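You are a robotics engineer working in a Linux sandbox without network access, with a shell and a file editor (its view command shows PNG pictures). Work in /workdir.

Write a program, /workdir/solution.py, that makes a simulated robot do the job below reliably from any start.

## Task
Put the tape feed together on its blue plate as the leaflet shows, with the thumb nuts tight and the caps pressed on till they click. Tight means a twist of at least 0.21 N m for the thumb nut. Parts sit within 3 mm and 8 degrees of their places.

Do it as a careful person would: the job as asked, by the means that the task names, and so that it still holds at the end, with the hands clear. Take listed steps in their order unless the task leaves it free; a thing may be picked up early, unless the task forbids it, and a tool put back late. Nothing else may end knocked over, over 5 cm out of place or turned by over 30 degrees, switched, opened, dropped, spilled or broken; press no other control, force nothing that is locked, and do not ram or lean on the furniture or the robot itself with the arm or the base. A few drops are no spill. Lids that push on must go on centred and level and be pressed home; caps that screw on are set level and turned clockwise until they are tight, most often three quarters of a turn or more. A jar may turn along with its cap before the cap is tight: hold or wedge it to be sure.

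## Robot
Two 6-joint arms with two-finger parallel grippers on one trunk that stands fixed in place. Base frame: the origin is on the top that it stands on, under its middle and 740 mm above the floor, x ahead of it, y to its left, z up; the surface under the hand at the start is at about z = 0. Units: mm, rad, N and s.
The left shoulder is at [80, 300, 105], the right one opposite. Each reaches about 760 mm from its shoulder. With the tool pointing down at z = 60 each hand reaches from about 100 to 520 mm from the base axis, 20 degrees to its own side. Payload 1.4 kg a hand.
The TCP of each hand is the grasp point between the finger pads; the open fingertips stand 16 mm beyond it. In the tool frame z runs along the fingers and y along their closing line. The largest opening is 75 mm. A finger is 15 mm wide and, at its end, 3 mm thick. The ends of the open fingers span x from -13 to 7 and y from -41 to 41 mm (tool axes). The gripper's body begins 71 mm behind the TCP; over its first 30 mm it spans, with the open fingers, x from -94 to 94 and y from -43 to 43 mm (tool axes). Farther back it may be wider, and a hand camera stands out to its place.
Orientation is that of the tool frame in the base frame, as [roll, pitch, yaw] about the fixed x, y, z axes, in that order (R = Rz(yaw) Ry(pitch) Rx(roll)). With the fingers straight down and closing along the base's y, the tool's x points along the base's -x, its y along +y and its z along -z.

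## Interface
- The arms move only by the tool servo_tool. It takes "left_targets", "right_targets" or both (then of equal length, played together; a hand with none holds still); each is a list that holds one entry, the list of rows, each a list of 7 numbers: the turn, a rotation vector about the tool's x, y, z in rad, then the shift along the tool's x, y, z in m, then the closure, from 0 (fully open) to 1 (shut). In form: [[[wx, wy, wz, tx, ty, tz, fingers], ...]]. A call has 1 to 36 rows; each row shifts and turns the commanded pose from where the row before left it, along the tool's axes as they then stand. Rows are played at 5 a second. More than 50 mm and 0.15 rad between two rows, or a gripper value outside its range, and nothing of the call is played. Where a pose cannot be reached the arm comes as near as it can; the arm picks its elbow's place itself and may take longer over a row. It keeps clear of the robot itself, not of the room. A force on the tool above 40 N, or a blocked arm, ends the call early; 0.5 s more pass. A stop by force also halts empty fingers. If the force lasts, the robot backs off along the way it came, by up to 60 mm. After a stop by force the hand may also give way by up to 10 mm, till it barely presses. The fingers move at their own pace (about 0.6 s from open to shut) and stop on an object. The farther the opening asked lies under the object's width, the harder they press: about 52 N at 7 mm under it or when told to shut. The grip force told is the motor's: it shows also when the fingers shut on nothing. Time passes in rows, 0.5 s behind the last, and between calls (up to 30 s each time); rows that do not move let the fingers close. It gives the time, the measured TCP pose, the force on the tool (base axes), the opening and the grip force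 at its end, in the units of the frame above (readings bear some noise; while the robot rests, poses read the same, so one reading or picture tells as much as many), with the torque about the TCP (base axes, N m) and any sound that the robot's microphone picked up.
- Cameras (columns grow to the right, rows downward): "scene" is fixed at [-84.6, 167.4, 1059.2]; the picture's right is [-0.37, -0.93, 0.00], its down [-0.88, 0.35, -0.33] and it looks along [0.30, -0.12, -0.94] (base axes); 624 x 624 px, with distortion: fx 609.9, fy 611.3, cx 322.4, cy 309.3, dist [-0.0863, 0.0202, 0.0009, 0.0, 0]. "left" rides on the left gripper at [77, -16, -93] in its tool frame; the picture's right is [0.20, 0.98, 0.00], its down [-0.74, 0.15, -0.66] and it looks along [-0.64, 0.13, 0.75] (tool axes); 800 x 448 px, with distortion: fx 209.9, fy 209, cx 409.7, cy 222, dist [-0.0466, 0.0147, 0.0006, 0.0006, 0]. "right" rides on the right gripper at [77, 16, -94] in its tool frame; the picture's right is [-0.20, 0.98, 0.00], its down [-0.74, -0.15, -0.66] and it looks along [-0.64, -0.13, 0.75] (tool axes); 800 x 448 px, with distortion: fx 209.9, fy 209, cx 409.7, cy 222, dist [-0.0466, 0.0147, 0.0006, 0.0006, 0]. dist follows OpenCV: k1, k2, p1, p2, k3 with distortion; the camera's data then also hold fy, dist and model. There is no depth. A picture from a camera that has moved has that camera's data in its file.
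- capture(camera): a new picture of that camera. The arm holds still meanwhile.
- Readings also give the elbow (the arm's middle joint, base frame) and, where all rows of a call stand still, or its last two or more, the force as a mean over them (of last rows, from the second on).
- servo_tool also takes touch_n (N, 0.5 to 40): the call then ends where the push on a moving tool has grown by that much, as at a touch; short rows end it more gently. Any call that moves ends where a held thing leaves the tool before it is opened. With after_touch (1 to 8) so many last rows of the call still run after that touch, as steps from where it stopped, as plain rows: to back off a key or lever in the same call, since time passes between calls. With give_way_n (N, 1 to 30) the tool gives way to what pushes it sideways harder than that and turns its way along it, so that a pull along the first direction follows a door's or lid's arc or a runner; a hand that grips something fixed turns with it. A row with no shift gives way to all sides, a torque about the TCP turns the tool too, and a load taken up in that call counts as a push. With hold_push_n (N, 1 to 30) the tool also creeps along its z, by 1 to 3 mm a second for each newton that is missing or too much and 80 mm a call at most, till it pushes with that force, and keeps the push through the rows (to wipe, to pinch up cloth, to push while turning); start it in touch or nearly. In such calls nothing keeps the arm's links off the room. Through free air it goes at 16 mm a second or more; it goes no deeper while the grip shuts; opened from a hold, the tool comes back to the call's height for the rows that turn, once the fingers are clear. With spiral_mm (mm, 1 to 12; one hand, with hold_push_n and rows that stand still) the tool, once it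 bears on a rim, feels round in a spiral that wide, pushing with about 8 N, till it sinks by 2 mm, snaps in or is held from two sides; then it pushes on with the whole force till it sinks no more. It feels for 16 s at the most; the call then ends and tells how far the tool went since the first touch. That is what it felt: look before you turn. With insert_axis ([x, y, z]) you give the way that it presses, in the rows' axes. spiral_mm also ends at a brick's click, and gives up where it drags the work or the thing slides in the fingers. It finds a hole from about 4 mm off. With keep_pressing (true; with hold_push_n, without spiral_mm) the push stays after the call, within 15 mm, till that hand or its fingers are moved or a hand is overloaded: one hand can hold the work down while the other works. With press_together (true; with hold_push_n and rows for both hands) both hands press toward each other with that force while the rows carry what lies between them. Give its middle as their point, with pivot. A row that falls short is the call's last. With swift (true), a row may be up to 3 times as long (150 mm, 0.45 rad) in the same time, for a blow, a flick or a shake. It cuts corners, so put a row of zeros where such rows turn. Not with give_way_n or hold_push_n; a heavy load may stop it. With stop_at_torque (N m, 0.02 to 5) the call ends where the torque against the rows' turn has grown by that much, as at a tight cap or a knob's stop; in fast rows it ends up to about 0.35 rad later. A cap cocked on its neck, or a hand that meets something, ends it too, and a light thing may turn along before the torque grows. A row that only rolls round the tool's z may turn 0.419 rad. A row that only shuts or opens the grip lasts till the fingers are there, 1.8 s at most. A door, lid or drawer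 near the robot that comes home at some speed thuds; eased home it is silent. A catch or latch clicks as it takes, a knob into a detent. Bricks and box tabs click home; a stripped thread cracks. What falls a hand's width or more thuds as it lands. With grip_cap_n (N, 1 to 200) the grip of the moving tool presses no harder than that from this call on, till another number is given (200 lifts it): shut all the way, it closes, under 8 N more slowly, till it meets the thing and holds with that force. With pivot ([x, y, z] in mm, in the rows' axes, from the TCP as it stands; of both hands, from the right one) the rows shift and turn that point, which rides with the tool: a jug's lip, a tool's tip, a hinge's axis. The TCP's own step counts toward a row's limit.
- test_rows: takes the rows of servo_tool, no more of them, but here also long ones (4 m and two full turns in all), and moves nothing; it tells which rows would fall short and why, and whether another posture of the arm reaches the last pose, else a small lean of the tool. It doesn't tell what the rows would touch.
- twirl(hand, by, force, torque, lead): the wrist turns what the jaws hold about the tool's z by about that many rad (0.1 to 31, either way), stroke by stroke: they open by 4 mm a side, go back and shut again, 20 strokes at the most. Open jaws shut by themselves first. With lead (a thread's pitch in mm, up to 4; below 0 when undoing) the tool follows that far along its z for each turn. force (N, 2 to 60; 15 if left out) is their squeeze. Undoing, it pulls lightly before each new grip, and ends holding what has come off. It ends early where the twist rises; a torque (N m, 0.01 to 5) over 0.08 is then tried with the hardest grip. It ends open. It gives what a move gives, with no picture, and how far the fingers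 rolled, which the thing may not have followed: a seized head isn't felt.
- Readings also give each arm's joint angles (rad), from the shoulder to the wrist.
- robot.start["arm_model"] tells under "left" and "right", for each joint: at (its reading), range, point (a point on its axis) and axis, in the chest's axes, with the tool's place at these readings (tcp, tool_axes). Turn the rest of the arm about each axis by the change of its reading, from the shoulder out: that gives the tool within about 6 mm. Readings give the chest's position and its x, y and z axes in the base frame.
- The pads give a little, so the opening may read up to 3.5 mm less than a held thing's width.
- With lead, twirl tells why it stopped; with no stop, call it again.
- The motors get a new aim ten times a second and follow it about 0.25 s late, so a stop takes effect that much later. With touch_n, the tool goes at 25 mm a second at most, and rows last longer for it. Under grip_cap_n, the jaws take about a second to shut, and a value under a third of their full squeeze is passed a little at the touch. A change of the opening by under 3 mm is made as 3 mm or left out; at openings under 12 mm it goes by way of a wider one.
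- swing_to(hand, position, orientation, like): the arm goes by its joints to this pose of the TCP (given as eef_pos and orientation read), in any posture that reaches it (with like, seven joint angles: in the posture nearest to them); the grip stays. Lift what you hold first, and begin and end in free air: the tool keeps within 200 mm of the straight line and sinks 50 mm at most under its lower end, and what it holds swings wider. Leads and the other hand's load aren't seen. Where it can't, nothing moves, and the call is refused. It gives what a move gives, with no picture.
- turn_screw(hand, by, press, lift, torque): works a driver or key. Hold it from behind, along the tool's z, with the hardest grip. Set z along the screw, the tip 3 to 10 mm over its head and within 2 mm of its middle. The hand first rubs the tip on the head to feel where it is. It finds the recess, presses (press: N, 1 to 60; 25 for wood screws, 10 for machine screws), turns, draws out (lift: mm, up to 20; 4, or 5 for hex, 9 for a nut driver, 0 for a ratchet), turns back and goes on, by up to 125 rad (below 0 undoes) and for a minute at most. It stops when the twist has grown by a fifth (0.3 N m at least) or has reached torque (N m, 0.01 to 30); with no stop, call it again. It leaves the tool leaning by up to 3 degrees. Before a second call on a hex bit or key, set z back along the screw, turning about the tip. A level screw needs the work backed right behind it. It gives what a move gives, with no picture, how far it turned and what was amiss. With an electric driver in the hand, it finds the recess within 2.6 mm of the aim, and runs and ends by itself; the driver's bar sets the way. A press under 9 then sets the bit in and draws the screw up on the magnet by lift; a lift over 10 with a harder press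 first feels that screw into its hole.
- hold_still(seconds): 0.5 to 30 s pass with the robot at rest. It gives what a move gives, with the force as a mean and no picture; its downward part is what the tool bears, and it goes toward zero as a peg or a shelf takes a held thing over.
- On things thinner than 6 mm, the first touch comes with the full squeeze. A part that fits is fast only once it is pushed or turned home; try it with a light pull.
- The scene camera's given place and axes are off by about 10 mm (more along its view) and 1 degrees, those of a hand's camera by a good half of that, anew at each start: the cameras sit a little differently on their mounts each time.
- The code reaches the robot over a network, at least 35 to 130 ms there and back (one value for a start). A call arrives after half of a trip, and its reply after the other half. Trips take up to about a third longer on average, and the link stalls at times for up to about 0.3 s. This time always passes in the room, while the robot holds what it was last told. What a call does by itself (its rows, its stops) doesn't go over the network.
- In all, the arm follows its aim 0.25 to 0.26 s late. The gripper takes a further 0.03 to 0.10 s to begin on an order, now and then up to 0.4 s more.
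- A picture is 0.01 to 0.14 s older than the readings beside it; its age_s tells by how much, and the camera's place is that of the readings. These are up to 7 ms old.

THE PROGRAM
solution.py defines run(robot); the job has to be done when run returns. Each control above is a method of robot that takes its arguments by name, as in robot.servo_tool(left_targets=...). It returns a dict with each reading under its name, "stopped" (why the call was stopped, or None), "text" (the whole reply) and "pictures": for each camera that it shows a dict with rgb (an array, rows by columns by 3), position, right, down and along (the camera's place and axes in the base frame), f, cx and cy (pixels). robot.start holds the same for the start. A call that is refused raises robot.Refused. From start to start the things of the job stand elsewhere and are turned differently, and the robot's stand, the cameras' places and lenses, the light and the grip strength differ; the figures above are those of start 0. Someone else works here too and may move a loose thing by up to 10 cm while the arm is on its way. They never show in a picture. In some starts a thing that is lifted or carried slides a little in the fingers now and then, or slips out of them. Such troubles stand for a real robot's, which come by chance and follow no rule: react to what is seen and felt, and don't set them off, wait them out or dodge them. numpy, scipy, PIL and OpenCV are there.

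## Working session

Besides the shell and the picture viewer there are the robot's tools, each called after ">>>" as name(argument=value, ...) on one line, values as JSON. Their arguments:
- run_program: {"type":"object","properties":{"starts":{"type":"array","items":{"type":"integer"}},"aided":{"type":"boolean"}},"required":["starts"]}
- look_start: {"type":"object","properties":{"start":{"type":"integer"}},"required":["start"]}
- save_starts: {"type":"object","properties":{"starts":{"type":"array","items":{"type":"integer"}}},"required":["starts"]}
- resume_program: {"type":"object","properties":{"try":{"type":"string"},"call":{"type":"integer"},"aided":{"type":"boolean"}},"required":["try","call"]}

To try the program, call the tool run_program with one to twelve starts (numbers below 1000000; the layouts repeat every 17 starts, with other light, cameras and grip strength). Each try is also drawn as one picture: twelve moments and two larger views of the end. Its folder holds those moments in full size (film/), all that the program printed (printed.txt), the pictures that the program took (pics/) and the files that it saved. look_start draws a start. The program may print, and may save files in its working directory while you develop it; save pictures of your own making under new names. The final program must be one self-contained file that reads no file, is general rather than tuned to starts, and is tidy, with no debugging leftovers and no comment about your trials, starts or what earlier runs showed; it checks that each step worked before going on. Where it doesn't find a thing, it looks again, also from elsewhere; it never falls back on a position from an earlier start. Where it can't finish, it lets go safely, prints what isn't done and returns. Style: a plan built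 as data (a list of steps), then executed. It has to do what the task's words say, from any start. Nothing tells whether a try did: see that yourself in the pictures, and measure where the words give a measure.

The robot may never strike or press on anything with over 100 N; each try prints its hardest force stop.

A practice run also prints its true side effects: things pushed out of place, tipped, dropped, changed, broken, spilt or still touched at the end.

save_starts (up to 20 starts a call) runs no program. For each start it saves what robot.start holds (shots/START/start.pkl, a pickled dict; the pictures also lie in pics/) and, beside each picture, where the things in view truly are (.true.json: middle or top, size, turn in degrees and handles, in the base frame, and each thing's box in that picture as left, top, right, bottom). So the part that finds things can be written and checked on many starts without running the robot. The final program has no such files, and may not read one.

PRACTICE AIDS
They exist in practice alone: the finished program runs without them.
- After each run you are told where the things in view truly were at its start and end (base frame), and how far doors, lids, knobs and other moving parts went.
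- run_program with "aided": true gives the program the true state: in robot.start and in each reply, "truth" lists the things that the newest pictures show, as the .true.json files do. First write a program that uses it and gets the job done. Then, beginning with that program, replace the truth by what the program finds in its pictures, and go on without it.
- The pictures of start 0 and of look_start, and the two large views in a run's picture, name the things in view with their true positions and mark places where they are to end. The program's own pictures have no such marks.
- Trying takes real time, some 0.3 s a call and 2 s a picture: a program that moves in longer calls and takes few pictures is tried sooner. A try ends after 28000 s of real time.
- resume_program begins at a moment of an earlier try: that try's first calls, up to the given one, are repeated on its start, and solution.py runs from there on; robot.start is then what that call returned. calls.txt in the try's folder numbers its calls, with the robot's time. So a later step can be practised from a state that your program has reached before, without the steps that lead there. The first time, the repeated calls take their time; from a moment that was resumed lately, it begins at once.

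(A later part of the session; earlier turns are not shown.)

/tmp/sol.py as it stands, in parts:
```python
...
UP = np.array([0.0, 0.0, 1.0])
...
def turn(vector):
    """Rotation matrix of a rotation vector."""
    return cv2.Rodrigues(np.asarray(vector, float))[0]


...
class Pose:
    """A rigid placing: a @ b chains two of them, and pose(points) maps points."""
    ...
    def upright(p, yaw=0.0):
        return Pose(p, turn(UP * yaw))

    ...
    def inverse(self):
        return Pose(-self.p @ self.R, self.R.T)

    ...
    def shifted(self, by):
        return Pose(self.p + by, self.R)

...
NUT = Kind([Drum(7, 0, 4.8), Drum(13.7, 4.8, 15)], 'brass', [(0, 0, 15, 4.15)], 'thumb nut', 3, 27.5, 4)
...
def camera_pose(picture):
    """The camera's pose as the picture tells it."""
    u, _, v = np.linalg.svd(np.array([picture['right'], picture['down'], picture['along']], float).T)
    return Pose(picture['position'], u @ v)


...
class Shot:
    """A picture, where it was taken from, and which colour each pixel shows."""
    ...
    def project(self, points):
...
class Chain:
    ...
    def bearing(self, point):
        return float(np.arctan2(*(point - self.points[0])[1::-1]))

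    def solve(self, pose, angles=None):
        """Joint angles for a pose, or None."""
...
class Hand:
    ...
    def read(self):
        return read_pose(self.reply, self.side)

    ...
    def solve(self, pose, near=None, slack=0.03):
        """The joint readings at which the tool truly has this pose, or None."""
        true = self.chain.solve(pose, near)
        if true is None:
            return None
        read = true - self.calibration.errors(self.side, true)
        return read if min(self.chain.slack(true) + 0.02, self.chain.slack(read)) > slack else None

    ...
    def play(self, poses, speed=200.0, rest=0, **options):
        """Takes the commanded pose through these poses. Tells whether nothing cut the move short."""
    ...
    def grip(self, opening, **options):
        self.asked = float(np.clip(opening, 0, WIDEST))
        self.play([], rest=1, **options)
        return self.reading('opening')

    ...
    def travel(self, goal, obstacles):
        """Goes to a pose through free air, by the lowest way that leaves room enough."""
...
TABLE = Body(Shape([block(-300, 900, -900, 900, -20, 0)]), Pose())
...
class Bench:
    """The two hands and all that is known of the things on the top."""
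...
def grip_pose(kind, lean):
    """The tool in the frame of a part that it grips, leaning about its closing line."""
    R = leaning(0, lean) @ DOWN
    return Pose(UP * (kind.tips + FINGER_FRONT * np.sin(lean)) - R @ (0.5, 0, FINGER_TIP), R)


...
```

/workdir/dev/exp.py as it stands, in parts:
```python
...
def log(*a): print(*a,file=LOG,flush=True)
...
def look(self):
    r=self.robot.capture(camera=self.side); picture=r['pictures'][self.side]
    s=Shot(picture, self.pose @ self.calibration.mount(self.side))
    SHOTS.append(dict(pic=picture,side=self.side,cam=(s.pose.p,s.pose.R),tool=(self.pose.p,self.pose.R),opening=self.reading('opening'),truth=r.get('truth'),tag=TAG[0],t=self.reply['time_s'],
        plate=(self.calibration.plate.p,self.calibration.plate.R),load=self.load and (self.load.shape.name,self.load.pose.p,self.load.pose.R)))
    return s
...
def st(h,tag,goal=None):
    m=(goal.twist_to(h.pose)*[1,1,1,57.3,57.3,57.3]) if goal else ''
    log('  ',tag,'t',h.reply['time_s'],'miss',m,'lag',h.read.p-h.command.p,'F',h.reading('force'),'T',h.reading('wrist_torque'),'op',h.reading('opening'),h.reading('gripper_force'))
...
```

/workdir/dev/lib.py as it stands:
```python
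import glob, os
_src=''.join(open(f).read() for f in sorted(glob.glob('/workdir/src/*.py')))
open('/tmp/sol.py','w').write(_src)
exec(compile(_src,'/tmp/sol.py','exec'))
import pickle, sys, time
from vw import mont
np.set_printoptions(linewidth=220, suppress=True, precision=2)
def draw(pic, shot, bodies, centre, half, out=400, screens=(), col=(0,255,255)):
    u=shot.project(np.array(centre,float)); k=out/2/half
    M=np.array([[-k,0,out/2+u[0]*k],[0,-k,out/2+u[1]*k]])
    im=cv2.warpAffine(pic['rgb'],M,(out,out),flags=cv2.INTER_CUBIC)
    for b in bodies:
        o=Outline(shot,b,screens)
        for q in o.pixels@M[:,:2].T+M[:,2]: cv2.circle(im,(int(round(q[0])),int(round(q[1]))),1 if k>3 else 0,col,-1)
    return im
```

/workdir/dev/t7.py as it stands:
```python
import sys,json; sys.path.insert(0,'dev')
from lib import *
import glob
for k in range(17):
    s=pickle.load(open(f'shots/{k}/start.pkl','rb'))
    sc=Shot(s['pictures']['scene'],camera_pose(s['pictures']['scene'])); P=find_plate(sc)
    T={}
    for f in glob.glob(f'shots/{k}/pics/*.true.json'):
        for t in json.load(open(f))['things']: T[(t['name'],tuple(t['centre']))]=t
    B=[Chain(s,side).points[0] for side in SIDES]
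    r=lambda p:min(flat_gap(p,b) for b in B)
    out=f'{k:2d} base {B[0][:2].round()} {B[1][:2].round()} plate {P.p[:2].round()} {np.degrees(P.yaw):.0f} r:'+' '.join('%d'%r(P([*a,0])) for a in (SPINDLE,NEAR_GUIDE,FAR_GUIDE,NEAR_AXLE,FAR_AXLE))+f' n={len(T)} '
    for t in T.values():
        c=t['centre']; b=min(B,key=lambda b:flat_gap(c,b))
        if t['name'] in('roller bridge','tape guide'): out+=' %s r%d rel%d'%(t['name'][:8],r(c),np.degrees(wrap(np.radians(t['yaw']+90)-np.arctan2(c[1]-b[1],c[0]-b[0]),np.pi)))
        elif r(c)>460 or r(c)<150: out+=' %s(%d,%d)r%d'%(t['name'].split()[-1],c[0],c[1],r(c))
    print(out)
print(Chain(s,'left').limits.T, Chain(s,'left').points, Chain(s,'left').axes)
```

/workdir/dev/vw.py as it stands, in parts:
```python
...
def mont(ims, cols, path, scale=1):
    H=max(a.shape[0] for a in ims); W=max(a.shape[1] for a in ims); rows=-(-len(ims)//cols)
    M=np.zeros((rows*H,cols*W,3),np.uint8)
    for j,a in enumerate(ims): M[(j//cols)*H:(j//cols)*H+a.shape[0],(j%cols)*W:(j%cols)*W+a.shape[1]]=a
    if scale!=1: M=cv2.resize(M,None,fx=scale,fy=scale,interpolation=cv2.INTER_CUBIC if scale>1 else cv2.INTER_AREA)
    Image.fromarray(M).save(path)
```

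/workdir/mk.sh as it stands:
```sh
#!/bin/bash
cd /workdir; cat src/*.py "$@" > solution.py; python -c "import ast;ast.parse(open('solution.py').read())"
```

```bash
cd /workdir; python dev/t7.py; cat shots/0/pics/000_scene.true.json | head -c 1500; python - <<'E'
import pickle
s=pickle.load(open('/workdir/shots/0/start.pkl','rb'))
print(s.keys()); print(s['text'][:1500])
E
```

```text
 0 base [ 60. 300.] [  60. -300.] plate [361.  14.] -0 r:377 368 456 369 411 n=16  roller(477,-39)r492 roller b r183 rel-16 tape gui r437 rel-79
 1 base [ 60. 300.] [  60. -300.] plate [376.  65.] -0 r:365 344 437 415 454 n=16  platter(175,294)r115 roller(489,-126)r462 roller b r480 rel-38 tape gui r266 rel-86
 2 base [ 60. 300.] [  60. -300.] plate [326. -35.] -0 r:379 357 401 310 354 n=16  reel(472,95)r460 roller b r176 rel69 roller(480,-49)r489 tape gui r118 rel-39
 3 base [ 60. 300.] [  60. -300.] plate [383.  17.] -1 r:395 381 472 387 429 n=16  reel(486,73)r482 roller b r416 rel-20 tape gui r235 rel82
 4 base [ 60. 300.] [  60. -300.] plate [310. -24.] -1 r:361 357 395 305 346 n=16  roller b r410 rel40 tape gui r294 rel-72 nut(116,221)r96
 5 base [ 60. 300.] [  60. -300.] plate [383.  19.] 1 r:391 380 470 389 432 n=16  bush(202,-275)r144 bush(480,-44)r491 roller b r473 rel-89 tape gui r299 rel-27
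 6 base [ 60. 300.] [  60. -300.] plate [372. -26.] -0 r:408 393 443 352 397 n=16  reel(472,-29)r493 bush(174,-237)r130 roller(639,-310)r578 roller b r390 rel83 roller(557,260)r498 tape gui r191 rel80
 7 base [ 60. 300.] [  60. -300.] plate [358.  83.] -0 r:341 319 412 392 431 n=16  platter(197,330)r140 roller b r375 rel38 roller(480,-23)r503 tape gui r165 rel17
 8 base [ 60. 300.] [  60. -300.] plate [380.  35.] -1 r:384 367 459 396 437 n=16  reel(480,-75)r476 roller b r310 rel-73 tape gui r293 rel-45 nut(133,-171)r148 nut(484,47)r493
 9 base [ 60. 300.] [  60. -300.] plate [359.  35.] -0 r:364 351 441 382 422 n=16  bush(558,-252)r500 roller(166,-250)r117 roller b r475 rel-74 tape gui r426 rel-30
10 base [ 60. 300.] [  60. -300.] plate [377.  24.] -0 r:385 372 462 388 430 n=16  bush(520,-329)r461 roller(491,7)r521 roller b r456 rel-21 roller(501,-149)r466 tape gui r586 rel-16
11 base [ 60. 300.] [  60. -300.] plate [363. -99.] -0 r:425 336 396 307 356 n=16  reel(481,-43)r493 roller(570,-485)r542 roller b r424 rel-56 roller(191,-260)r136 tape gui r544 rel63
12 base [ 60. 300.] [  60. -300.] plate [332.  14.] -0 r:352 348 435 348 388 n=16  bush(600,-269)r540 roller b r455 rel-51 tape gui r214 rel-2 nut(140,306)r80
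13 base [ 60. 300.] [  60. -300.] plate [377.   7.] -0 r:394 384 467 376 420 n=16  bush(494,-45)r503 roller(545,-328)r485 roller b r149 rel78 tape gui r167 rel13 nut(512,75)r504
14 base [ 60. 300.] [  60. -300.] plate [ 375. -173.] -0 r:390 303 378 294 347 n=16  disc(540,109)r516 bush(538,-523)r527 roller b r221 rel25 tape gui r413 rel-66 nut(495,-23)r515
15 base [ 60. 300.] [  60. -300.] plate [360.  15.] -1 r:376 366 455 368 409 n=16  washer(117,187)r126 reel(492,140)r460 roller b r152 rel-73 roller(486,70)r484 tape gui r260 rel-28
16 base [ 60. 300.] [  60. -300.] plate [350. -89.] -0 r:422 333 390 300 348 n=16  reel(475,-46)r486 disc(514,192)r466 roller b r139 rel48 roller(505,-129)r476
[[-2.58 -1.54  0.03 -1.54  0.03 -2.06]
 [ 3.02  2.06  3.05  1.54  3.11  2.06]] [[ 59.9 299.8  64.1]
 [ 79.9 299.7 105. ]
 [190.7 299.1 344.7]
 [441.5 297.8 371.2]
 [481.6 297.6 297.5]
 [442.4 297.5 261.9]] [[ 0.    0.   -1.  ]
 [ 0.01  1.    0.  ]
 [ 0.01  1.    0.  ]
 [ 0.01  1.    0.  ]
 [ 1.   -0.01  0.01]
 [-0.01  0.01  1.  ]]
{"time_s": 0.0, "things": [{"name": "brake washer", "centre": [114.0, 108.0, 4.0], "size": [40.0, 40.0, 8.0], "yaw": 109.0, "tilt": 0, "foot_top_z": [0.0, 8.0], "box": [303, 386, 326, 410]}, {"name": "reel platter", "centre": [285.0, 305.0, 12.0], "size": [78.0, 78.0, 23.0], "yaw": 174.0, "tilt": 0, "foot_top_z": [0.0, 23.0], "box": [178, 329, 199, 370]}, {"name": "small tape reel", "centre": [453.0, 189.0, 10.0], "size": [58.0, 58.0, 19.0], "yaw": 50.0, "tilt": 0, "foot_top_z": [0.0, 19.0], "box": [192, 231, 224, 263]}, {"name": "keeper disc", "centre": [464.0, 294.0, 8.0], "size": [70.0, 70.0, 16.0], "yaw": -148.0, "tilt": 0, "foot_top_z": [0.0, 16.0], "box": [136, 245, 173, 279]}, {"name": "roller bush", "centre": [260.0, -160.0, 5.0], "size": [24.0, 24.0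, 10.0], "yaw": 135.0, "tilt": 0, "foot_top_z": [0.0, 10.0], "box": [413, 266, 426, 280]}, {"name": "roller bush", "centre": [111.0, 37.0, 5.0], "size": [24.0, 24.0, 10.0], "yaw": -130.0, "tilt": 0, "foot_top_z": [0.0, 10.0], "box": [346, 377, 359, 391]}, {"name": "drive roller", "centre": [477.0, -39.0, 11.0], "size": [51.0, 51.0, 22.0], "yaw": -42.0, "tilt": 0, "foot_top_z": [0.0, 22.0], "box": [303, 182, 329, 211]}, {"name": "pinch roller", "centre": [417.0, -405.0, 11.0], "size": [51.0, 51.0, 22.0], "yaw": -48.0, "tilt": 0, "foot_top_z": [0.0, 22.0], "box": [483, 150, 511, 177]}, {"name": "roller bridge", "centre": [239.0, -259.0, 5.0], "size": [26.0, 88.0, 10.0], "yaw": -94.0, "tilt": 0, "foot_top_z": [0.0, 10.0], "bodict_keys(['stopped', 'text', 'time_s', 'left_eef_pos', 'left_orientation', 'left_force', 'left_wrist_torque', 'left_opening', 'left_gripper_force', 'left_joint angles', 'left_elbow', 'right_eef_pos', 'right_orientation', 'right_force', 'right_wrist_torque', 'right_opening', 'right_gripper_force', 'right_joint angles', 'right_elbow', 'chest position', 'chest axes', 'pictures', 'arm_model'])
time_s: 0.0
left_eef_pos: [399.9, 296.4, 130.1]
left_orientation: [-3.133, 0.009, -3.135]
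left_force: [0.2, -1.3, -1.1]
left_wrist_torque: [0.02, 0.01, 0.0]
left_opening: 75.0
left_gripper_force: 0.1
left_joint angles: [0.005, 0.435, 0.0, 1.272, 1.426, 1.562, 0.012]
left_elbow: [191.0, 299.0, 345.2]
right_eef_pos: [399.6, -296.9, 130.4]
right_orientation: [3.135, 0.007, 3.133]
right_force: [-0.4, -0.1, -0.1]
right_wrist_torque: [0.01, -0.01, -0.01]
right_opening: 75.0
right_gripper_force: 0.0
right_joint angles: [0.003, 0.435, 0.0, 1.271, 1.429, 1.564, 0.012]
right_elbow: [191.1, -299.0, 344.1]
chest position: [-0.1, 0.0, 105.0]
chest axes: [[1.0, 0.0, 0.0], [0.0, 1.0, 0.0], [0.0, 0.0, 1.0]]
```

```bash
cd /workdir; cat dev/vw.py; cat > dev/t11.py <<'E'
import sys,json; sys.path.insert(0,'dev')
from lib import *
ims=[]
for k in range(17):
    s=pickle.load(open(f'shots/{k}/start.pkl','rb'))
    p=s['pictures']['scene']; sc=Shot(p,camera_pose(p))
    y,x=np.meshgrid(np.arange(700.,-800,-2.5),np.arange(900.,-50,-2.5))
    px=sc.project(np.stack([x,y,0*x],-1)).astype(np.float32)
    im=cv2.remap(p['rgb'],px[...,0],px[...,1],cv2.INTER_LINEAR)
    cv2.putText(im,str(k),(4,20),0,0.7,(255,255,0),2); ims.append(im)
mont(ims[:9],3,'v/a.png'); mont(ims[9:],3,'v/b.png')
E
python dev/t11.py
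cat > dev/e3.py <<'E'
def experiment(robot):
    b=Bench(robot); h=b.hands[0]
    h.play([h.command.shifted(np.array([-80,0,0.]))])
    def rows(R,**o):
        t0=time.time(); r=robot.servo_tool(left_targets=[R],**o); h.reply=r
        log(h.read.p,'%.3f'%h.read.yaw,r['time_s'],'real %.2f'%(time.time()-t0),r['stopped'])
    rows([[0,0,0,0,0,0,0]])
    w,t=0.13,np.array([0.008,0,0])
    back=-turn([0,0,-w])@t
    for k in range(4):
        rows([[0,0,w,*t,0]]*6+[[0,0,-w,*back,0]]*6)
    log('swift')
    for k in range(2):
        rows([[0,0,0.3,0,0,0,0]]*6,swift=True); rows([[0,0,-0.3,0,0,0,0]]*12,swift=True); rows([[0,0,0.3,0,0,0,0]]*6,swift=True)
    t0=time.time(); h.look(); log('pic',time.time()-t0)
    t0=time.time(); robot.capture(camera='scene'); log('pic',time.time()-t0)
    rows([[0,0,0,0,0,0,0]]*36)
    log(time.time())
E
./mk.sh dev/exp.py dev/e3.py
```

```text
import numpy as np, cv2, pickle
from PIL import Image
def K(p): return np.array([[p['f'],0,p['cx']],[0,p.get('fy',p['f']),p['cy']],[0,0,1.]])
def camR(p):
    from scipy.spatial.transform import Rotation as Rot
    return Rot.from_matrix(np.array([p['right'],p['down'],p['along']]).T).as_matrix()
def proj(p, X, R=None, c=None):
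    R = camR(p) if R is None else R; c = np.array(p['position']) if c is None else c
    Y=(np.asarray(X,float)-c)@R
    z=np.maximum(Y[...,2],1e-3); x=Y[...,0]/z; y=Y[...,1]/z
    k1,k2,p1,p2,_=p['dist']; r2=x*x+y*y; g=1+k1*r2+k2*r2*r2
    return np.stack([p['f']*(x*g+2*p1*x*y+p2*(r2+2*x*x))+p['cx'], p['fy']*(y*g+p1*(r2+2*y*y)+2*p2*x*y)+p['cy']],-1)
def ortho(p, o, ex, ey, w, h, R=None, c=None):
    u,v=np.meshgrid(np.arange(w),np.arange(h))
    X=np.array(o)+u[...,None]*np.array(ex)+v[...,None]*np.array(ey)
    m=proj(p,X,R,c).astype(np.float32)
    return cv2.remap(p['rgb'],m[...,0],m[...,1],cv2.INTER_CUBIC)
def mont(ims, cols, path, scale=1):
    H=max(a.shape[0] for a in ims); W=max(a.shape[1] for a in ims); rows=-(-len(ims)//cols)
    M=np.zeros((rows*H,cols*W,3),np.uint8)
    for j,a in enumerate(ims): M[(j//cols)*H:(j//cols)*H+a.shape[0],(j%cols)*W:(j%cols)*W+a.shape[1]]=a
    if scale!=1: M=cv2.resize(M,None,fx=scale,fy=scale,interpolation=cv2.INTER_CUBIC if scale>1 else cv2.INTER_AREA)
    Image.fromarray(M).save(path)
```

>>> run_program(starts=[0,3], aided=true)

```text
start 0: the program ran to its end; ended at 35 s after 15 calls; force stops 0; side effects: none; picture: runs/011_start0/film.png
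truly, at the start (base frame, mm): brake washer middle [114.0, 108.0, 4.0], turned 109.0 degrees; reel platter middle [285.0, 305.0, 12.0], turned 174.0 degrees; small tape reel middle [453.0, 189.0, 10.0], turned 50.0 degrees; keeper disc middle [464.0, 294.0, 8.0], turned -148.0 degrees; roller bush middle [260.0, -160.0, 5.0], turned 135.0 degrees; roller bush middle [111.0, 37.0, 5.0], turned -130.0 degrees; drive roller middle [477.0, -39.0, 11.0], turned -42.0 degrees; pinch roller middle [417.0, -405.0, 11.0], turned -48.0 degrees; roller bridge middle [239.0, -259.0, 5.0], turned -94.0 degrees; guide roller middle [214.0, 27.0, 12.0], turned 155.0 degrees; guide roller middle [425.0, -146.0, 12.0], turned 112.0 degrees; tape guide middle [495.0, -343.0, 20.0], turned -175.0 degrees; thumb nut middle [340.0, -162.0, 8.0], turned 16.0 degrees; thumb nut middle [479.0, -277.0, 8.0], turned -10.0 degrees; thumb nut middle [191.0, -109.0, 8.0], turned 74.0 degrees; post cap middle [215.0, -201.0, 8.0], turned -176.0 degrees
truly, at the end (base frame, mm): brake washer middle [114.0, 108.0, 4.0], turned 109.0 degrees; reel platter middle [285.0, 305.0, 12.0], turned 174.0 degrees; small tape reel middle [453.0, 189.0, 10.0], turned 50.0 degrees; keeper disc middle [464.0, 294.0, 8.0], turned -148.0 degrees; roller bush middle [260.0, -160.0, 5.0], turned 135.0 degrees; roller bush middle [111.0, 37.0, 5.0], turned -130.0 degrees; drive roller middle [477.0, -39.0, 11.0], turned -42.0 degrees; pinch roller middle [417.0, -405.0, 11.0], turned -48.0 degrees; roller bridge middle [239.0, -259.0, 5.0], turned -94.0 degrees; guide roller middle [214.0, 27.0, 12.0], turned 155.0 degrees; guide roller middle [425.0, -146.0, 12.0], turned 112.0 degrees; tape guide middle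 [495.0, -343.0, 20.0], turned -175.0 degrees; thumb nut middle [340.0, -162.0, 8.0], turned 16.0 degrees; thumb nut middle [479.0, -277.0, 8.0], turned -10.0 degrees; thumb nut middle [191.0, -109.0, 8.0], turned 74.0 degrees; post cap middle [215.0, -201.0, 8.0], turned -176.0 degrees

start 3: the program ran to its end; ended at 35 s after 15 calls; force stops 0; side effects: none; picture: runs/011_start3/film.png
truly, at the start (base frame, mm): brake washer middle [465.0, 323.0, 4.0], turned 92.0 degrees; reel platter middle [340.0, 235.0, 12.0], turned -90.0 degrees; small tape reel middle [486.0, 73.0, 10.0], turned -11.0 degrees; keeper disc middle [203.0, 241.0, 8.0], turned 171.0 degrees; roller bush middle [276.0, -360.0, 5.0], turned 36.0 degrees; roller bush middle [364.0, -182.0, 5.0], turned 89.0 degrees; drive roller middle [198.0, -25.0, 11.0], turned -7.0 degrees; pinch roller middle [455.0, -312.0, 11.0], turned 171.0 degrees; roller bridge middle [448.0, -147.0, 5.0], turned 91.0 degrees; guide roller middle [190.0, 38.0, 12.0], turned -103.0 degrees; guide roller middle [242.0, -252.0, 12.0], turned -162.0 degrees; tape guide middle [203.0, -112.0, 20.0], turned 45.0 degrees; thumb nut middle [459.0, -87.0, 8.0], turned -133.0 degrees; thumb nut middle [494.0, 262.0, 8.0], turned 110.0 degrees; thumb nut middle [469.0, 180.0, 8.0], turned -76.0 degrees; post cap middle [361.0, -249.0, 8.0], turned 53.0 degrees
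truly, at the end (base frame, mm): brake washer middle [465.0, 323.0, 4.0], turned 92.0 degrees; reel platter middle [340.0, 235.0, 12.0], turned -90.0 degrees; small tape reel middle [486.0, 73.0, 10.0], turned -11.0 degrees; keeper disc middle [203.0, 241.0, 8.0], turned 171.0 degrees; roller bush middle [276.0, -360.0, 5.0], turned 36.0 degrees; roller bush middle [364.0, -182.0, 5.0], turned 89.0 degrees; drive roller middle [198.0, -25.0, 11.0], turned -7.0 degrees; pinch roller middle [455.0, -312.0, 11.0], turned 171.0 degrees; roller bridge middle [448.0, -147.0, 5.0], turned 91.0 degrees; guide roller middle [190.0, 38.0, 12.0], turned -103.0 degrees; guide roller middle [242.0, -252.0, 12.0], turned -162.0 degrees; tape guide middle [203.0, -112.0, 20.0], turned 45.0 degrees; thumb nut middle [459.0, -87.0, 8.0], turned -133.0 degrees; thumb nut middle [494.0, 262.0, 8.0], turned 110.0 degrees; thumb nut middle [469.0, 180.0, 8.0], turned -76.0 degrees; post cap middle [361.0, -249.0, 8.0], turned 53.0 degrees
```

View /workdir/v/a.png

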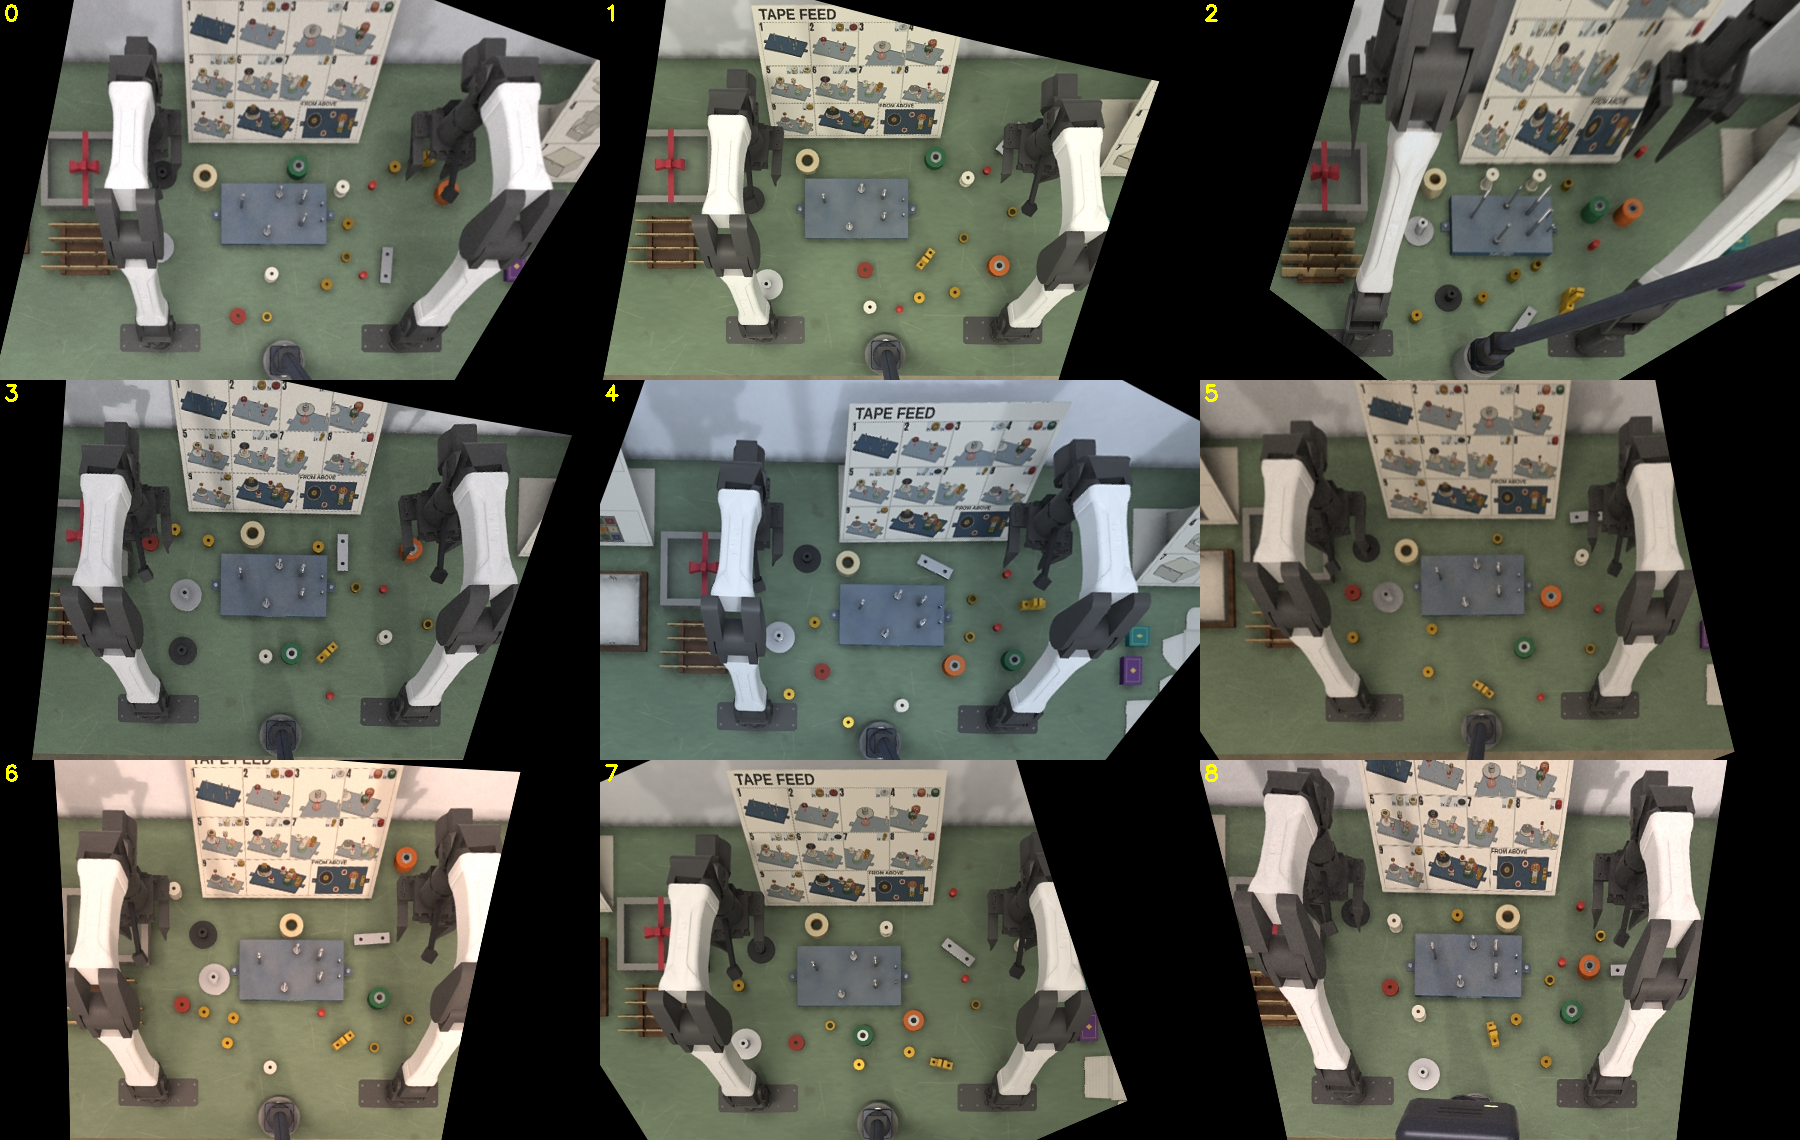

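View /workdir/v/b.png

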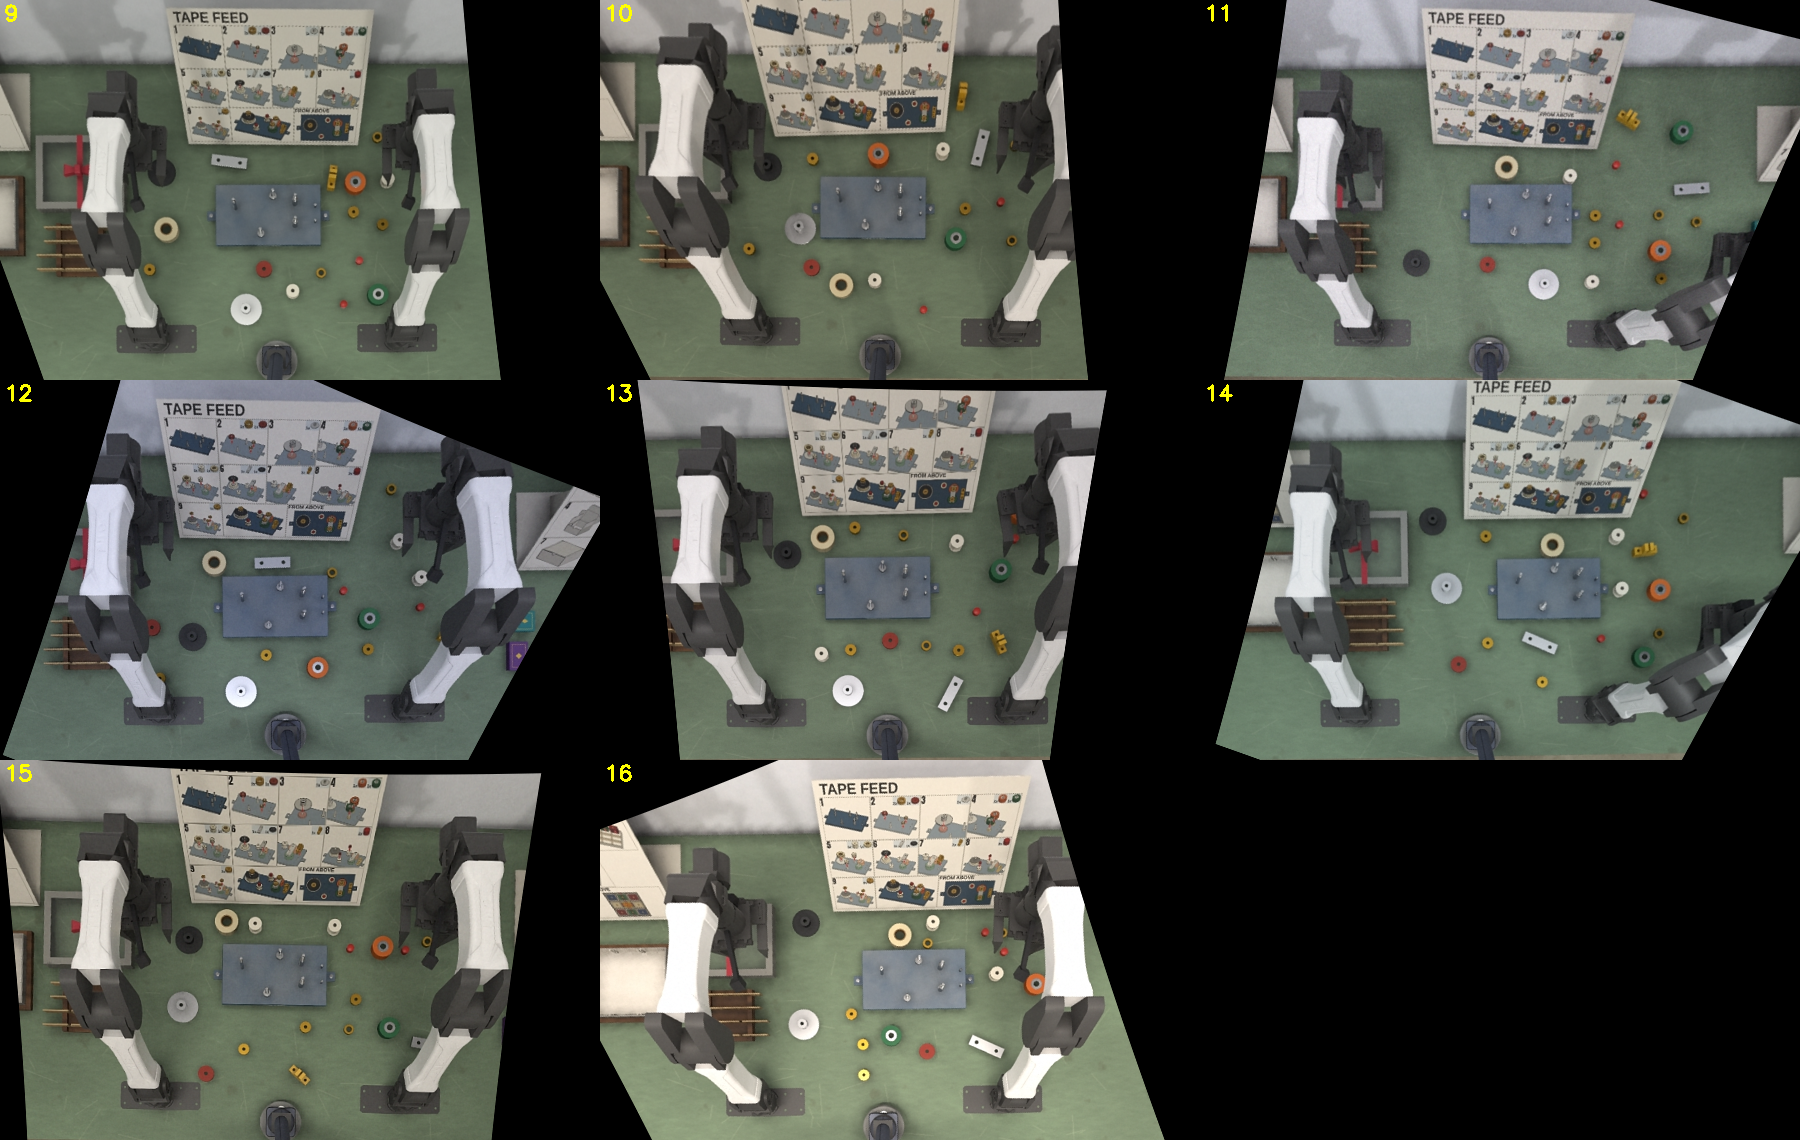

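```bash
cd /workdir; cat runs/011_start0/log.txt; tail -3 runs/011_start3/log.txt; ls -la --time-style=full-iso runs/011_start*/ | head -30
```

```text
[317.4 298.3 129. ] 0.014 2.0 real 0.30 None
[321.5 297.9 131.3] -0.021 5.0 real 1.10 None
[317.9 296.9 129.7] -0.025 8.0 real 1.07 None
[318.  297.4 130.5] -0.023 10.9 real 1.47 None
[316.7 296.3 129.4] -0.023 13.9 real 1.21 None
swift
[318.2 295.3 130.1] -1.731 15.7 real 1.21 None
[317.9 295.7 130.6] 1.744 18.6 real 1.12 None
[316.8 295.  130.4] 0.039 20.5 real 0.74 None
[316.9 295.7 129.6] -1.731 22.3 real 1.01 None
[317.8 297.1 129.6] 1.745 25.2 real 1.16 None
[319.2 295.1 130.6] 0.040 27.1 real 0.73 None
pic 3.748838186264038
pic 0.8690829277038574
[319.6 296.5 130.7] 0.015 35.0 real 2.44 None
1798174025.5857348
pic 0.9017705917358398
[319.5 296.4 130.3] 0.013 35.2 real 2.60 None
1798174026.3667123
runs/011_start0/:
total 2020
drwxr-xr-x  4 agent agent    4096 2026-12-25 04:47:10.416454071 +0000 .
drwxr-xr-x 15 agent agent    4096 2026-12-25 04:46:46.328453055 +0000 ..
-rw-r--r--  1 agent agent     296 1970-01-01 00:00:00.000000000 +0000 calls.txt
drwxr-xr-x  2 agent agent    4096 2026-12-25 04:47:10.400454071 +0000 film
-rw-r--r--  1 agent agent  913364 1970-01-01 00:00:00.000000000 +0000 film.png
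-rw-r--r--  1 agent agent     625 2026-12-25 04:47:05.582436853 +0000 log.txt
drwxr-xr-x  2 agent agent    4096 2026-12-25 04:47:03.114159428 +0000 pics
-rw-r--r--  1 agent agent       0 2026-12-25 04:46:46.533106618 +0000 printed.txt
-rw-r--r--  1 agent agent 1078459 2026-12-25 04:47:05.586107706 +0000 shots.pkl
-rw-r--r--  1 agent agent   45516 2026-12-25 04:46:46.153505237 +0000 solution.py

runs/011_start3/:
total 2020
drwxr-xr-x  4 agent agent    4096 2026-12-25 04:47:11.048454098 +0000 .
drwxr-xr-x 15 agent agent    4096 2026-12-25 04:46:46.328453055 +0000 ..
-rw-r--r--  1 agent agent     296 1970-01-01 00:00:00.000000000 +0000 calls.txt
drwxr-xr-x  2 agent agent    4096 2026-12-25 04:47:11.040454098 +0000 film
-rw-r--r--  1 agent agent  912691 1970-01-01 00:00:00.000000000 +0000 film.png
-rw-r--r--  1 agent agent     625 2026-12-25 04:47:06.364453901 +0000 log.txt
drwxr-xr-x  2 agent agent    4096 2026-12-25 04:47:03.734807432 +0000 pics
-rw-r--r--  1 agent agent       0 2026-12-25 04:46:46.712163146 +0000 printed.txt
-rw-r--r--  1 agent agent 1078459 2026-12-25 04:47:06.367014794 +0000 shots.pkl
-rw-r--r--  1 agent agent   45516 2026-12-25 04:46:46.336700788 +0000 solution.py
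```

```bash
cd /workdir; cat > dev/e3.py <<'E'
def experiment(robot):
    b=Bench(robot); h=b.hands[1]
    c=np.array([392,-46,110.]); br=h.chain.bearing(c); grip=grip_pose(NUT,0.36)
    at=lambda y:Pose.upright(c,br+y)@grip
    h.travel(at(1.5),[TABLE]); st(h,'start')
    def sweep(a,z,n,**o): h.play([at(y) for y in np.linspace(a,z,n+1)[1:]],**o)
    for k in range(4):
        sweep(1.5,-1.5,25); sweep(-1.5,1.5,25); st(h,'plain')
    log(h.reply['text'])
    for k in range(4):
        sweep(1.5,-1.5,25,stop_at_torque=0.25); sweep(-1.5,1.5,25); st(h,'torque')
    piv=list(grip.inverse.p); w=grip.R.T@UP
    for k in range(4):
        for s in (-1,1): h.reply=robot.servo_tool(right_targets=[[[*(w*0.12*s),0,0,0,0]]*25],pivot=piv)
        st(h,'pivot')
    for k in range(4):
        for s in (-1,1): h.reply=robot.servo_tool(right_targets=[[[*(w*0.3*s),0,0,0,0]]*10],pivot=piv,swift=True)
        st(h,'swift')
    log(h.reply['text'])
    for k in range(4):
        for j in range(3): h.grip(30); h.grip(50)
        st(h,'grips')
E
./mk.sh dev/exp.py dev/e3.py; grep -c . runs/010_start0/calls.txt; tail -12 runs/010_start0/calls.txt
```

```text
732
721 1151.3 s servo_tool
722 1152.1 s servo_tool
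723 1153.0 s servo_tool
724 1157.4 s servo_tool
725 1158.5 s servo_tool
726 1159.9 s servo_tool
727 1161.1 s servo_tool
728 1162.0 s servo_tool
729 1162.1 s capture
730 1163.1 s servo_tool
731 1164.1 s servo_tool
732 1164.1 s capture
```

>>> run_program(starts=[0], aided=true)

```text
start 0: the program crashed; ended at 0 s after 0 calls; force stops 0; side effects: none; picture: runs/012_start0/film.png
truly, at the start (base frame, mm): brake washer middle [114.0, 108.0, 4.0], turned 109.0 degrees; reel platter middle [285.0, 305.0, 12.0], turned 174.0 degrees; small tape reel middle [453.0, 189.0, 10.0], turned 50.0 degrees; keeper disc middle [464.0, 294.0, 8.0], turned -148.0 degrees; roller bush middle [260.0, -160.0, 5.0], turned 135.0 degrees; roller bush middle [111.0, 37.0, 5.0], turned -130.0 degrees; drive roller middle [477.0, -39.0, 11.0], turned -42.0 degrees; pinch roller middle [417.0, -405.0, 11.0], turned -48.0 degrees; roller bridge middle [239.0, -259.0, 5.0], turned -94.0 degrees; guide roller middle [214.0, 27.0, 12.0], turned 155.0 degrees; guide roller middle [425.0, -146.0, 12.0], turned 112.0 degrees; tape guide middle [495.0, -343.0, 20.0], turned -175.0 degrees; thumb nut middle [340.0, -162.0, 8.0], turned 16.0 degrees; thumb nut middle [479.0, -277.0, 8.0], turned -10.0 degrees; thumb nut middle [191.0, -109.0, 8.0], turned 74.0 degrees; post cap middle [215.0, -201.0, 8.0], turned -176.0 degrees
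truly, at the end (base frame, mm): brake washer middle [114.0, 108.0, 4.0], turned 109.0 degrees; reel platter middle [285.0, 305.0, 12.0], turned 174.0 degrees; small tape reel middle [453.0, 189.0, 10.0], turned 50.0 degrees; keeper disc middle [464.0, 294.0, 8.0], turned -148.0 degrees; roller bush middle [260.0, -160.0, 5.0], turned 135.0 degrees; roller bush middle [111.0, 37.0, 5.0], turned -130.0 degrees; drive roller middle [477.0, -39.0, 11.0], turned -42.0 degrees; pinch roller middle [417.0, -405.0, 11.0], turned -48.0 degrees; roller bridge middle [239.0, -259.0, 5.0], turned -94.0 degrees; guide roller middle [214.0, 27.0, 12.0], turned 155.0 degrees; guide roller middle [425.0, -146.0, 12.0], turned 112.0 degrees; tape guide middle [495.0, -343.0, 20.0], turned -175.0 degrees; thumb nut middle [340.0, -162.0, 8.0], turned 16.0 degrees; thumb nut middle [479.0, -277.0, 8.0], turned -10.0 degrees; thumb nut middle [191.0, -109.0, 8.0], turned 74.0 degrees; post cap middle [215.0, -201.0, 8.0], turned -176.0 degrees
Traceback (most recent call last):
  File "solution.py", line 944, in run
    try: experiment(robot)
         ~~~~~~~~~~^^^^^^^
  File "solution.py", line 955, in experiment
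    h.travel(at(1.5),[TABLE]); st(h,'start')
    ~~~~~~~~^^^^^^^^^^^^^^^^^
  File "solution.py", line 751, in travel
    raise Failure('a pose is out of reach')
<run_path>.Failure: a pose is out of reach
```

```bash
cd /workdir; cut -c1-330 runs/012_start0/log.txt | grep -v "^left_\|^right_\|^chest"
```

```text
(no output)
```

```bash
cd /workdir; sed -i 's/\[392,-46,110.\]/[340,-130,95.]/; s/grip_pose(NUT,0.36)/grip_pose(NUT,0.24)/' dev/e3.py; ./mk.sh dev/exp.py dev/e3.py; python - <<'E'
import sys; sys.path.insert(0,'dev')
from lib import *
class R: start=pickle.load(open('shots/0/start.pkl','rb'))
b=Bench(R); h=b.hands[1]; c=np.array([340,-130,95.]); br=h.chain.bearing(c)
print([h.solve(Pose.upright(c,br+y)@grip_pose(NUT,0.24)) is not None for y in np.linspace(-1.5,1.5,7)])
E
```

```text
[True, True, True, True, True, True, True]
```

>>> run_program(starts=[0], aided=true)

```text
start 0: the program ran to its end; ended at 182 s after 57 calls; force stops 0; side effects: none; picture: runs/013_start0/film.png
truly, at the start (base frame, mm): brake washer middle [114.0, 108.0, 4.0], turned 109.0 degrees; reel platter middle [285.0, 305.0, 12.0], turned 174.0 degrees; small tape reel middle [453.0, 189.0, 10.0], turned 50.0 degrees; keeper disc middle [464.0, 294.0, 8.0], turned -148.0 degrees; roller bush middle [260.0, -160.0, 5.0], turned 135.0 degrees; roller bush middle [111.0, 37.0, 5.0], turned -130.0 degrees; drive roller middle [477.0, -39.0, 11.0], turned -42.0 degrees; pinch roller middle [417.0, -405.0, 11.0], turned -48.0 degrees; roller bridge middle [239.0, -259.0, 5.0], turned -94.0 degrees; guide roller middle [214.0, 27.0, 12.0], turned 155.0 degrees; guide roller middle [425.0, -146.0, 12.0], turned 112.0 degrees; tape guide middle [495.0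, -343.0, 20.0], turned -175.0 degrees; thumb nut middle [340.0, -162.0, 8.0], turned 16.0 degrees; thumb nut middle [479.0, -277.0, 8.0], turned -10.0 degrees; thumb nut middle [191.0, -109.0, 8.0], turned 74.0 degrees; post cap middle [215.0, -201.0, 8.0], turned -176.0 degrees
truly, at the end (base frame, mm): brake washer middle [114.0, 108.0, 4.0], turned 109.0 degrees; reel platter middle [285.0, 305.0, 12.0], turned 174.0 degrees; small tape reel middle [453.0, 189.0, 10.0], turned 50.0 degrees; keeper disc middle [464.0, 294.0, 8.0], turned -148.0 degrees; roller bush middle [260.0, -160.0, 5.0], turned 135.0 degrees; roller bush middle [111.0, 37.0, 5.0], turned -130.0 degrees; drive roller middle [477.0, -39.0, 11.0], turned -42.0 degrees; roller bridge middle [239.0, -259.0, 5.0], turned -94.0 degrees; guide roller middle [214.0, 27.0, 12.0], turned 155.0 degrees; guide roller middle [425.0, -146.0, 12.0], turned 112.0 degrees; thumb nut middle [340.0, -162.0, 8.0], turned 16.0 degrees; thumb nut middle [191.0, -109.0, 8.0], turned 74.0 degrees; post cap middle [215.0, -201.0, 8.0], turned -176.0 degrees; window lid middle [465.0, 478.0, 24.0], turned -90.0 degrees; short partition middle [331.0, 485.0, 17.0], turned -90.0 degrees; short partition middle [297.0, 485.0, 17.0], turned -90.0 degrees
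```

```bash
cd /workdir; cut -c1-330 runs/013_start0/log.txt | grep -v "^left_\|^right_\|^chest"
```

```text
   start t 4.1 miss  lag [-0.6 -2.9  0.4] F [0.5, -0.1, -0.9] T [-0.03, -0.01, -0.03] op 75.0 0.1
   plain t 15.2 miss  lag [ 0.2 -2.   0.6] F [-2.8, -1.0, -1.5] T [-0.01, -0.05, -0.02] op 75.0 0.1
   plain t 26.3 miss  lag [-0.2 -1.6  0.6] F [-2.3, -2.2, -1.8] T [-0.01, -0.04, -0.01] op 75.0 0.0
   plain t 37.5 miss  lag [-0.2 -1.6  0.7] F [-3.0, -0.7, -1.4] T [0.01, -0.03, -0.06] op 75.0 0.1
   plain t 48.6 miss  lag [-1.1 -2.4 -0.3] F [-2.5, -0.9, -0.7] T [-0.04, -0.03, -0.01] op 75.0 0.0
time_s: 48.6
right joints allow a turn about the tool's z of: [3.665, -0.524]
   torque t 59.7 miss  lag [-2.2 -4.1  0.3] F [-2.7, -2.0, -1.0] T [-0.01, -0.07, -0.03] op 75.0 0.1
   torque t 70.8 miss  lag [-2.4 -3.5  1. ] F [-2.6, -0.8, -0.8] T [-0.06, -0.01, 0.01] op 75.0 0.0
   torque t 82.0 miss  lag [-3.5 -4.3 -0. ] F [-2.8, -1.3, -1.4] T [-0.01, -0.05, -0.02] op 75.0 0.1
   torque t 93.1 miss  lag [-4.1 -4.1  0.7] F [-2.8, -1.6, -0.9] T [-0.04, -0.04, -0.02] op 75.0 0.1
   pivot t 104.2 miss  lag [-3.5 -4.2  0.2] F [-3.1, -1.1, -1.6] T [-0.03, -0.03, -0.03] op 75.0 0.1
   pivot t 115.3 miss  lag [-3.1 -4.4  0.3] F [-4.5, -0.6, -1.5] T [-0.07, -0.06, 0.01] op 75.0 0.0
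   pivot t 126.8 miss  lag [-3.5 -3.6  0.4] F [-0.9, 0.1, -0.6] T [0.01, -0.03, -0.04] op 75.0 0.0
   pivot t 138.1 miss  lag [-3.8 -4.4  1. ] F [-2.4, -1.3, -1.3] T [-0.05, 0.0, 0.0] op 75.0 0.0
   swift t 143.2 miss  lag [-2.5 -4.  -0.4] F [-2.8, -2.2, -2.5] T [-0.02, -0.06, -0.02] op 75.0 0.1
   swift t 148.3 miss  lag [-2.7 -5.1  0.3] F [-3.3, -1.2, -1.5] T [-0.04, -0.03, -0.02] op 75.0 0.1
   swift t 153.5 miss  lag [-3.3 -4.1  0.8] F [-2.2, -1.9, -2.5] T [-0.05, -0.05, 0.01] op 75.0 0.0
   swift t 158.7 miss  lag [-2.2 -4.1  1.7] F [-2.7, -0.9, -1.5] T [-0.03, -0.05, -0.01] op 75.0 0.0
time_s: 158.7
right joints allow a turn about the tool's z of: [3.665, -0.524]
   grips t 164.7 miss  lag [-3.5 -4.2  1.3] F [-3.1, -1.0, -0.6] T [-0.01, -0.03, 0.0] op 50.0 0.1
   grips t 170.6 miss  lag [-6.  -4.7  0.3] F [3.1, 2.0, 1.3] T [-0.02, 0.01, 0.01] op 50.0 0.1
   grips t 176.5 miss  lag [-5.7 -4.5  0.5] F [0.8, 0.3, -0.3] T [-0.04, 0.03, -0.05] op 50.0 0.0
   grips t 182.3 miss  lag [-5.9 -4.5  0.4] F [0.2, -1.2, -1.1] T [-0.02, -0.01, 0.0] op 50.0 0.0
```

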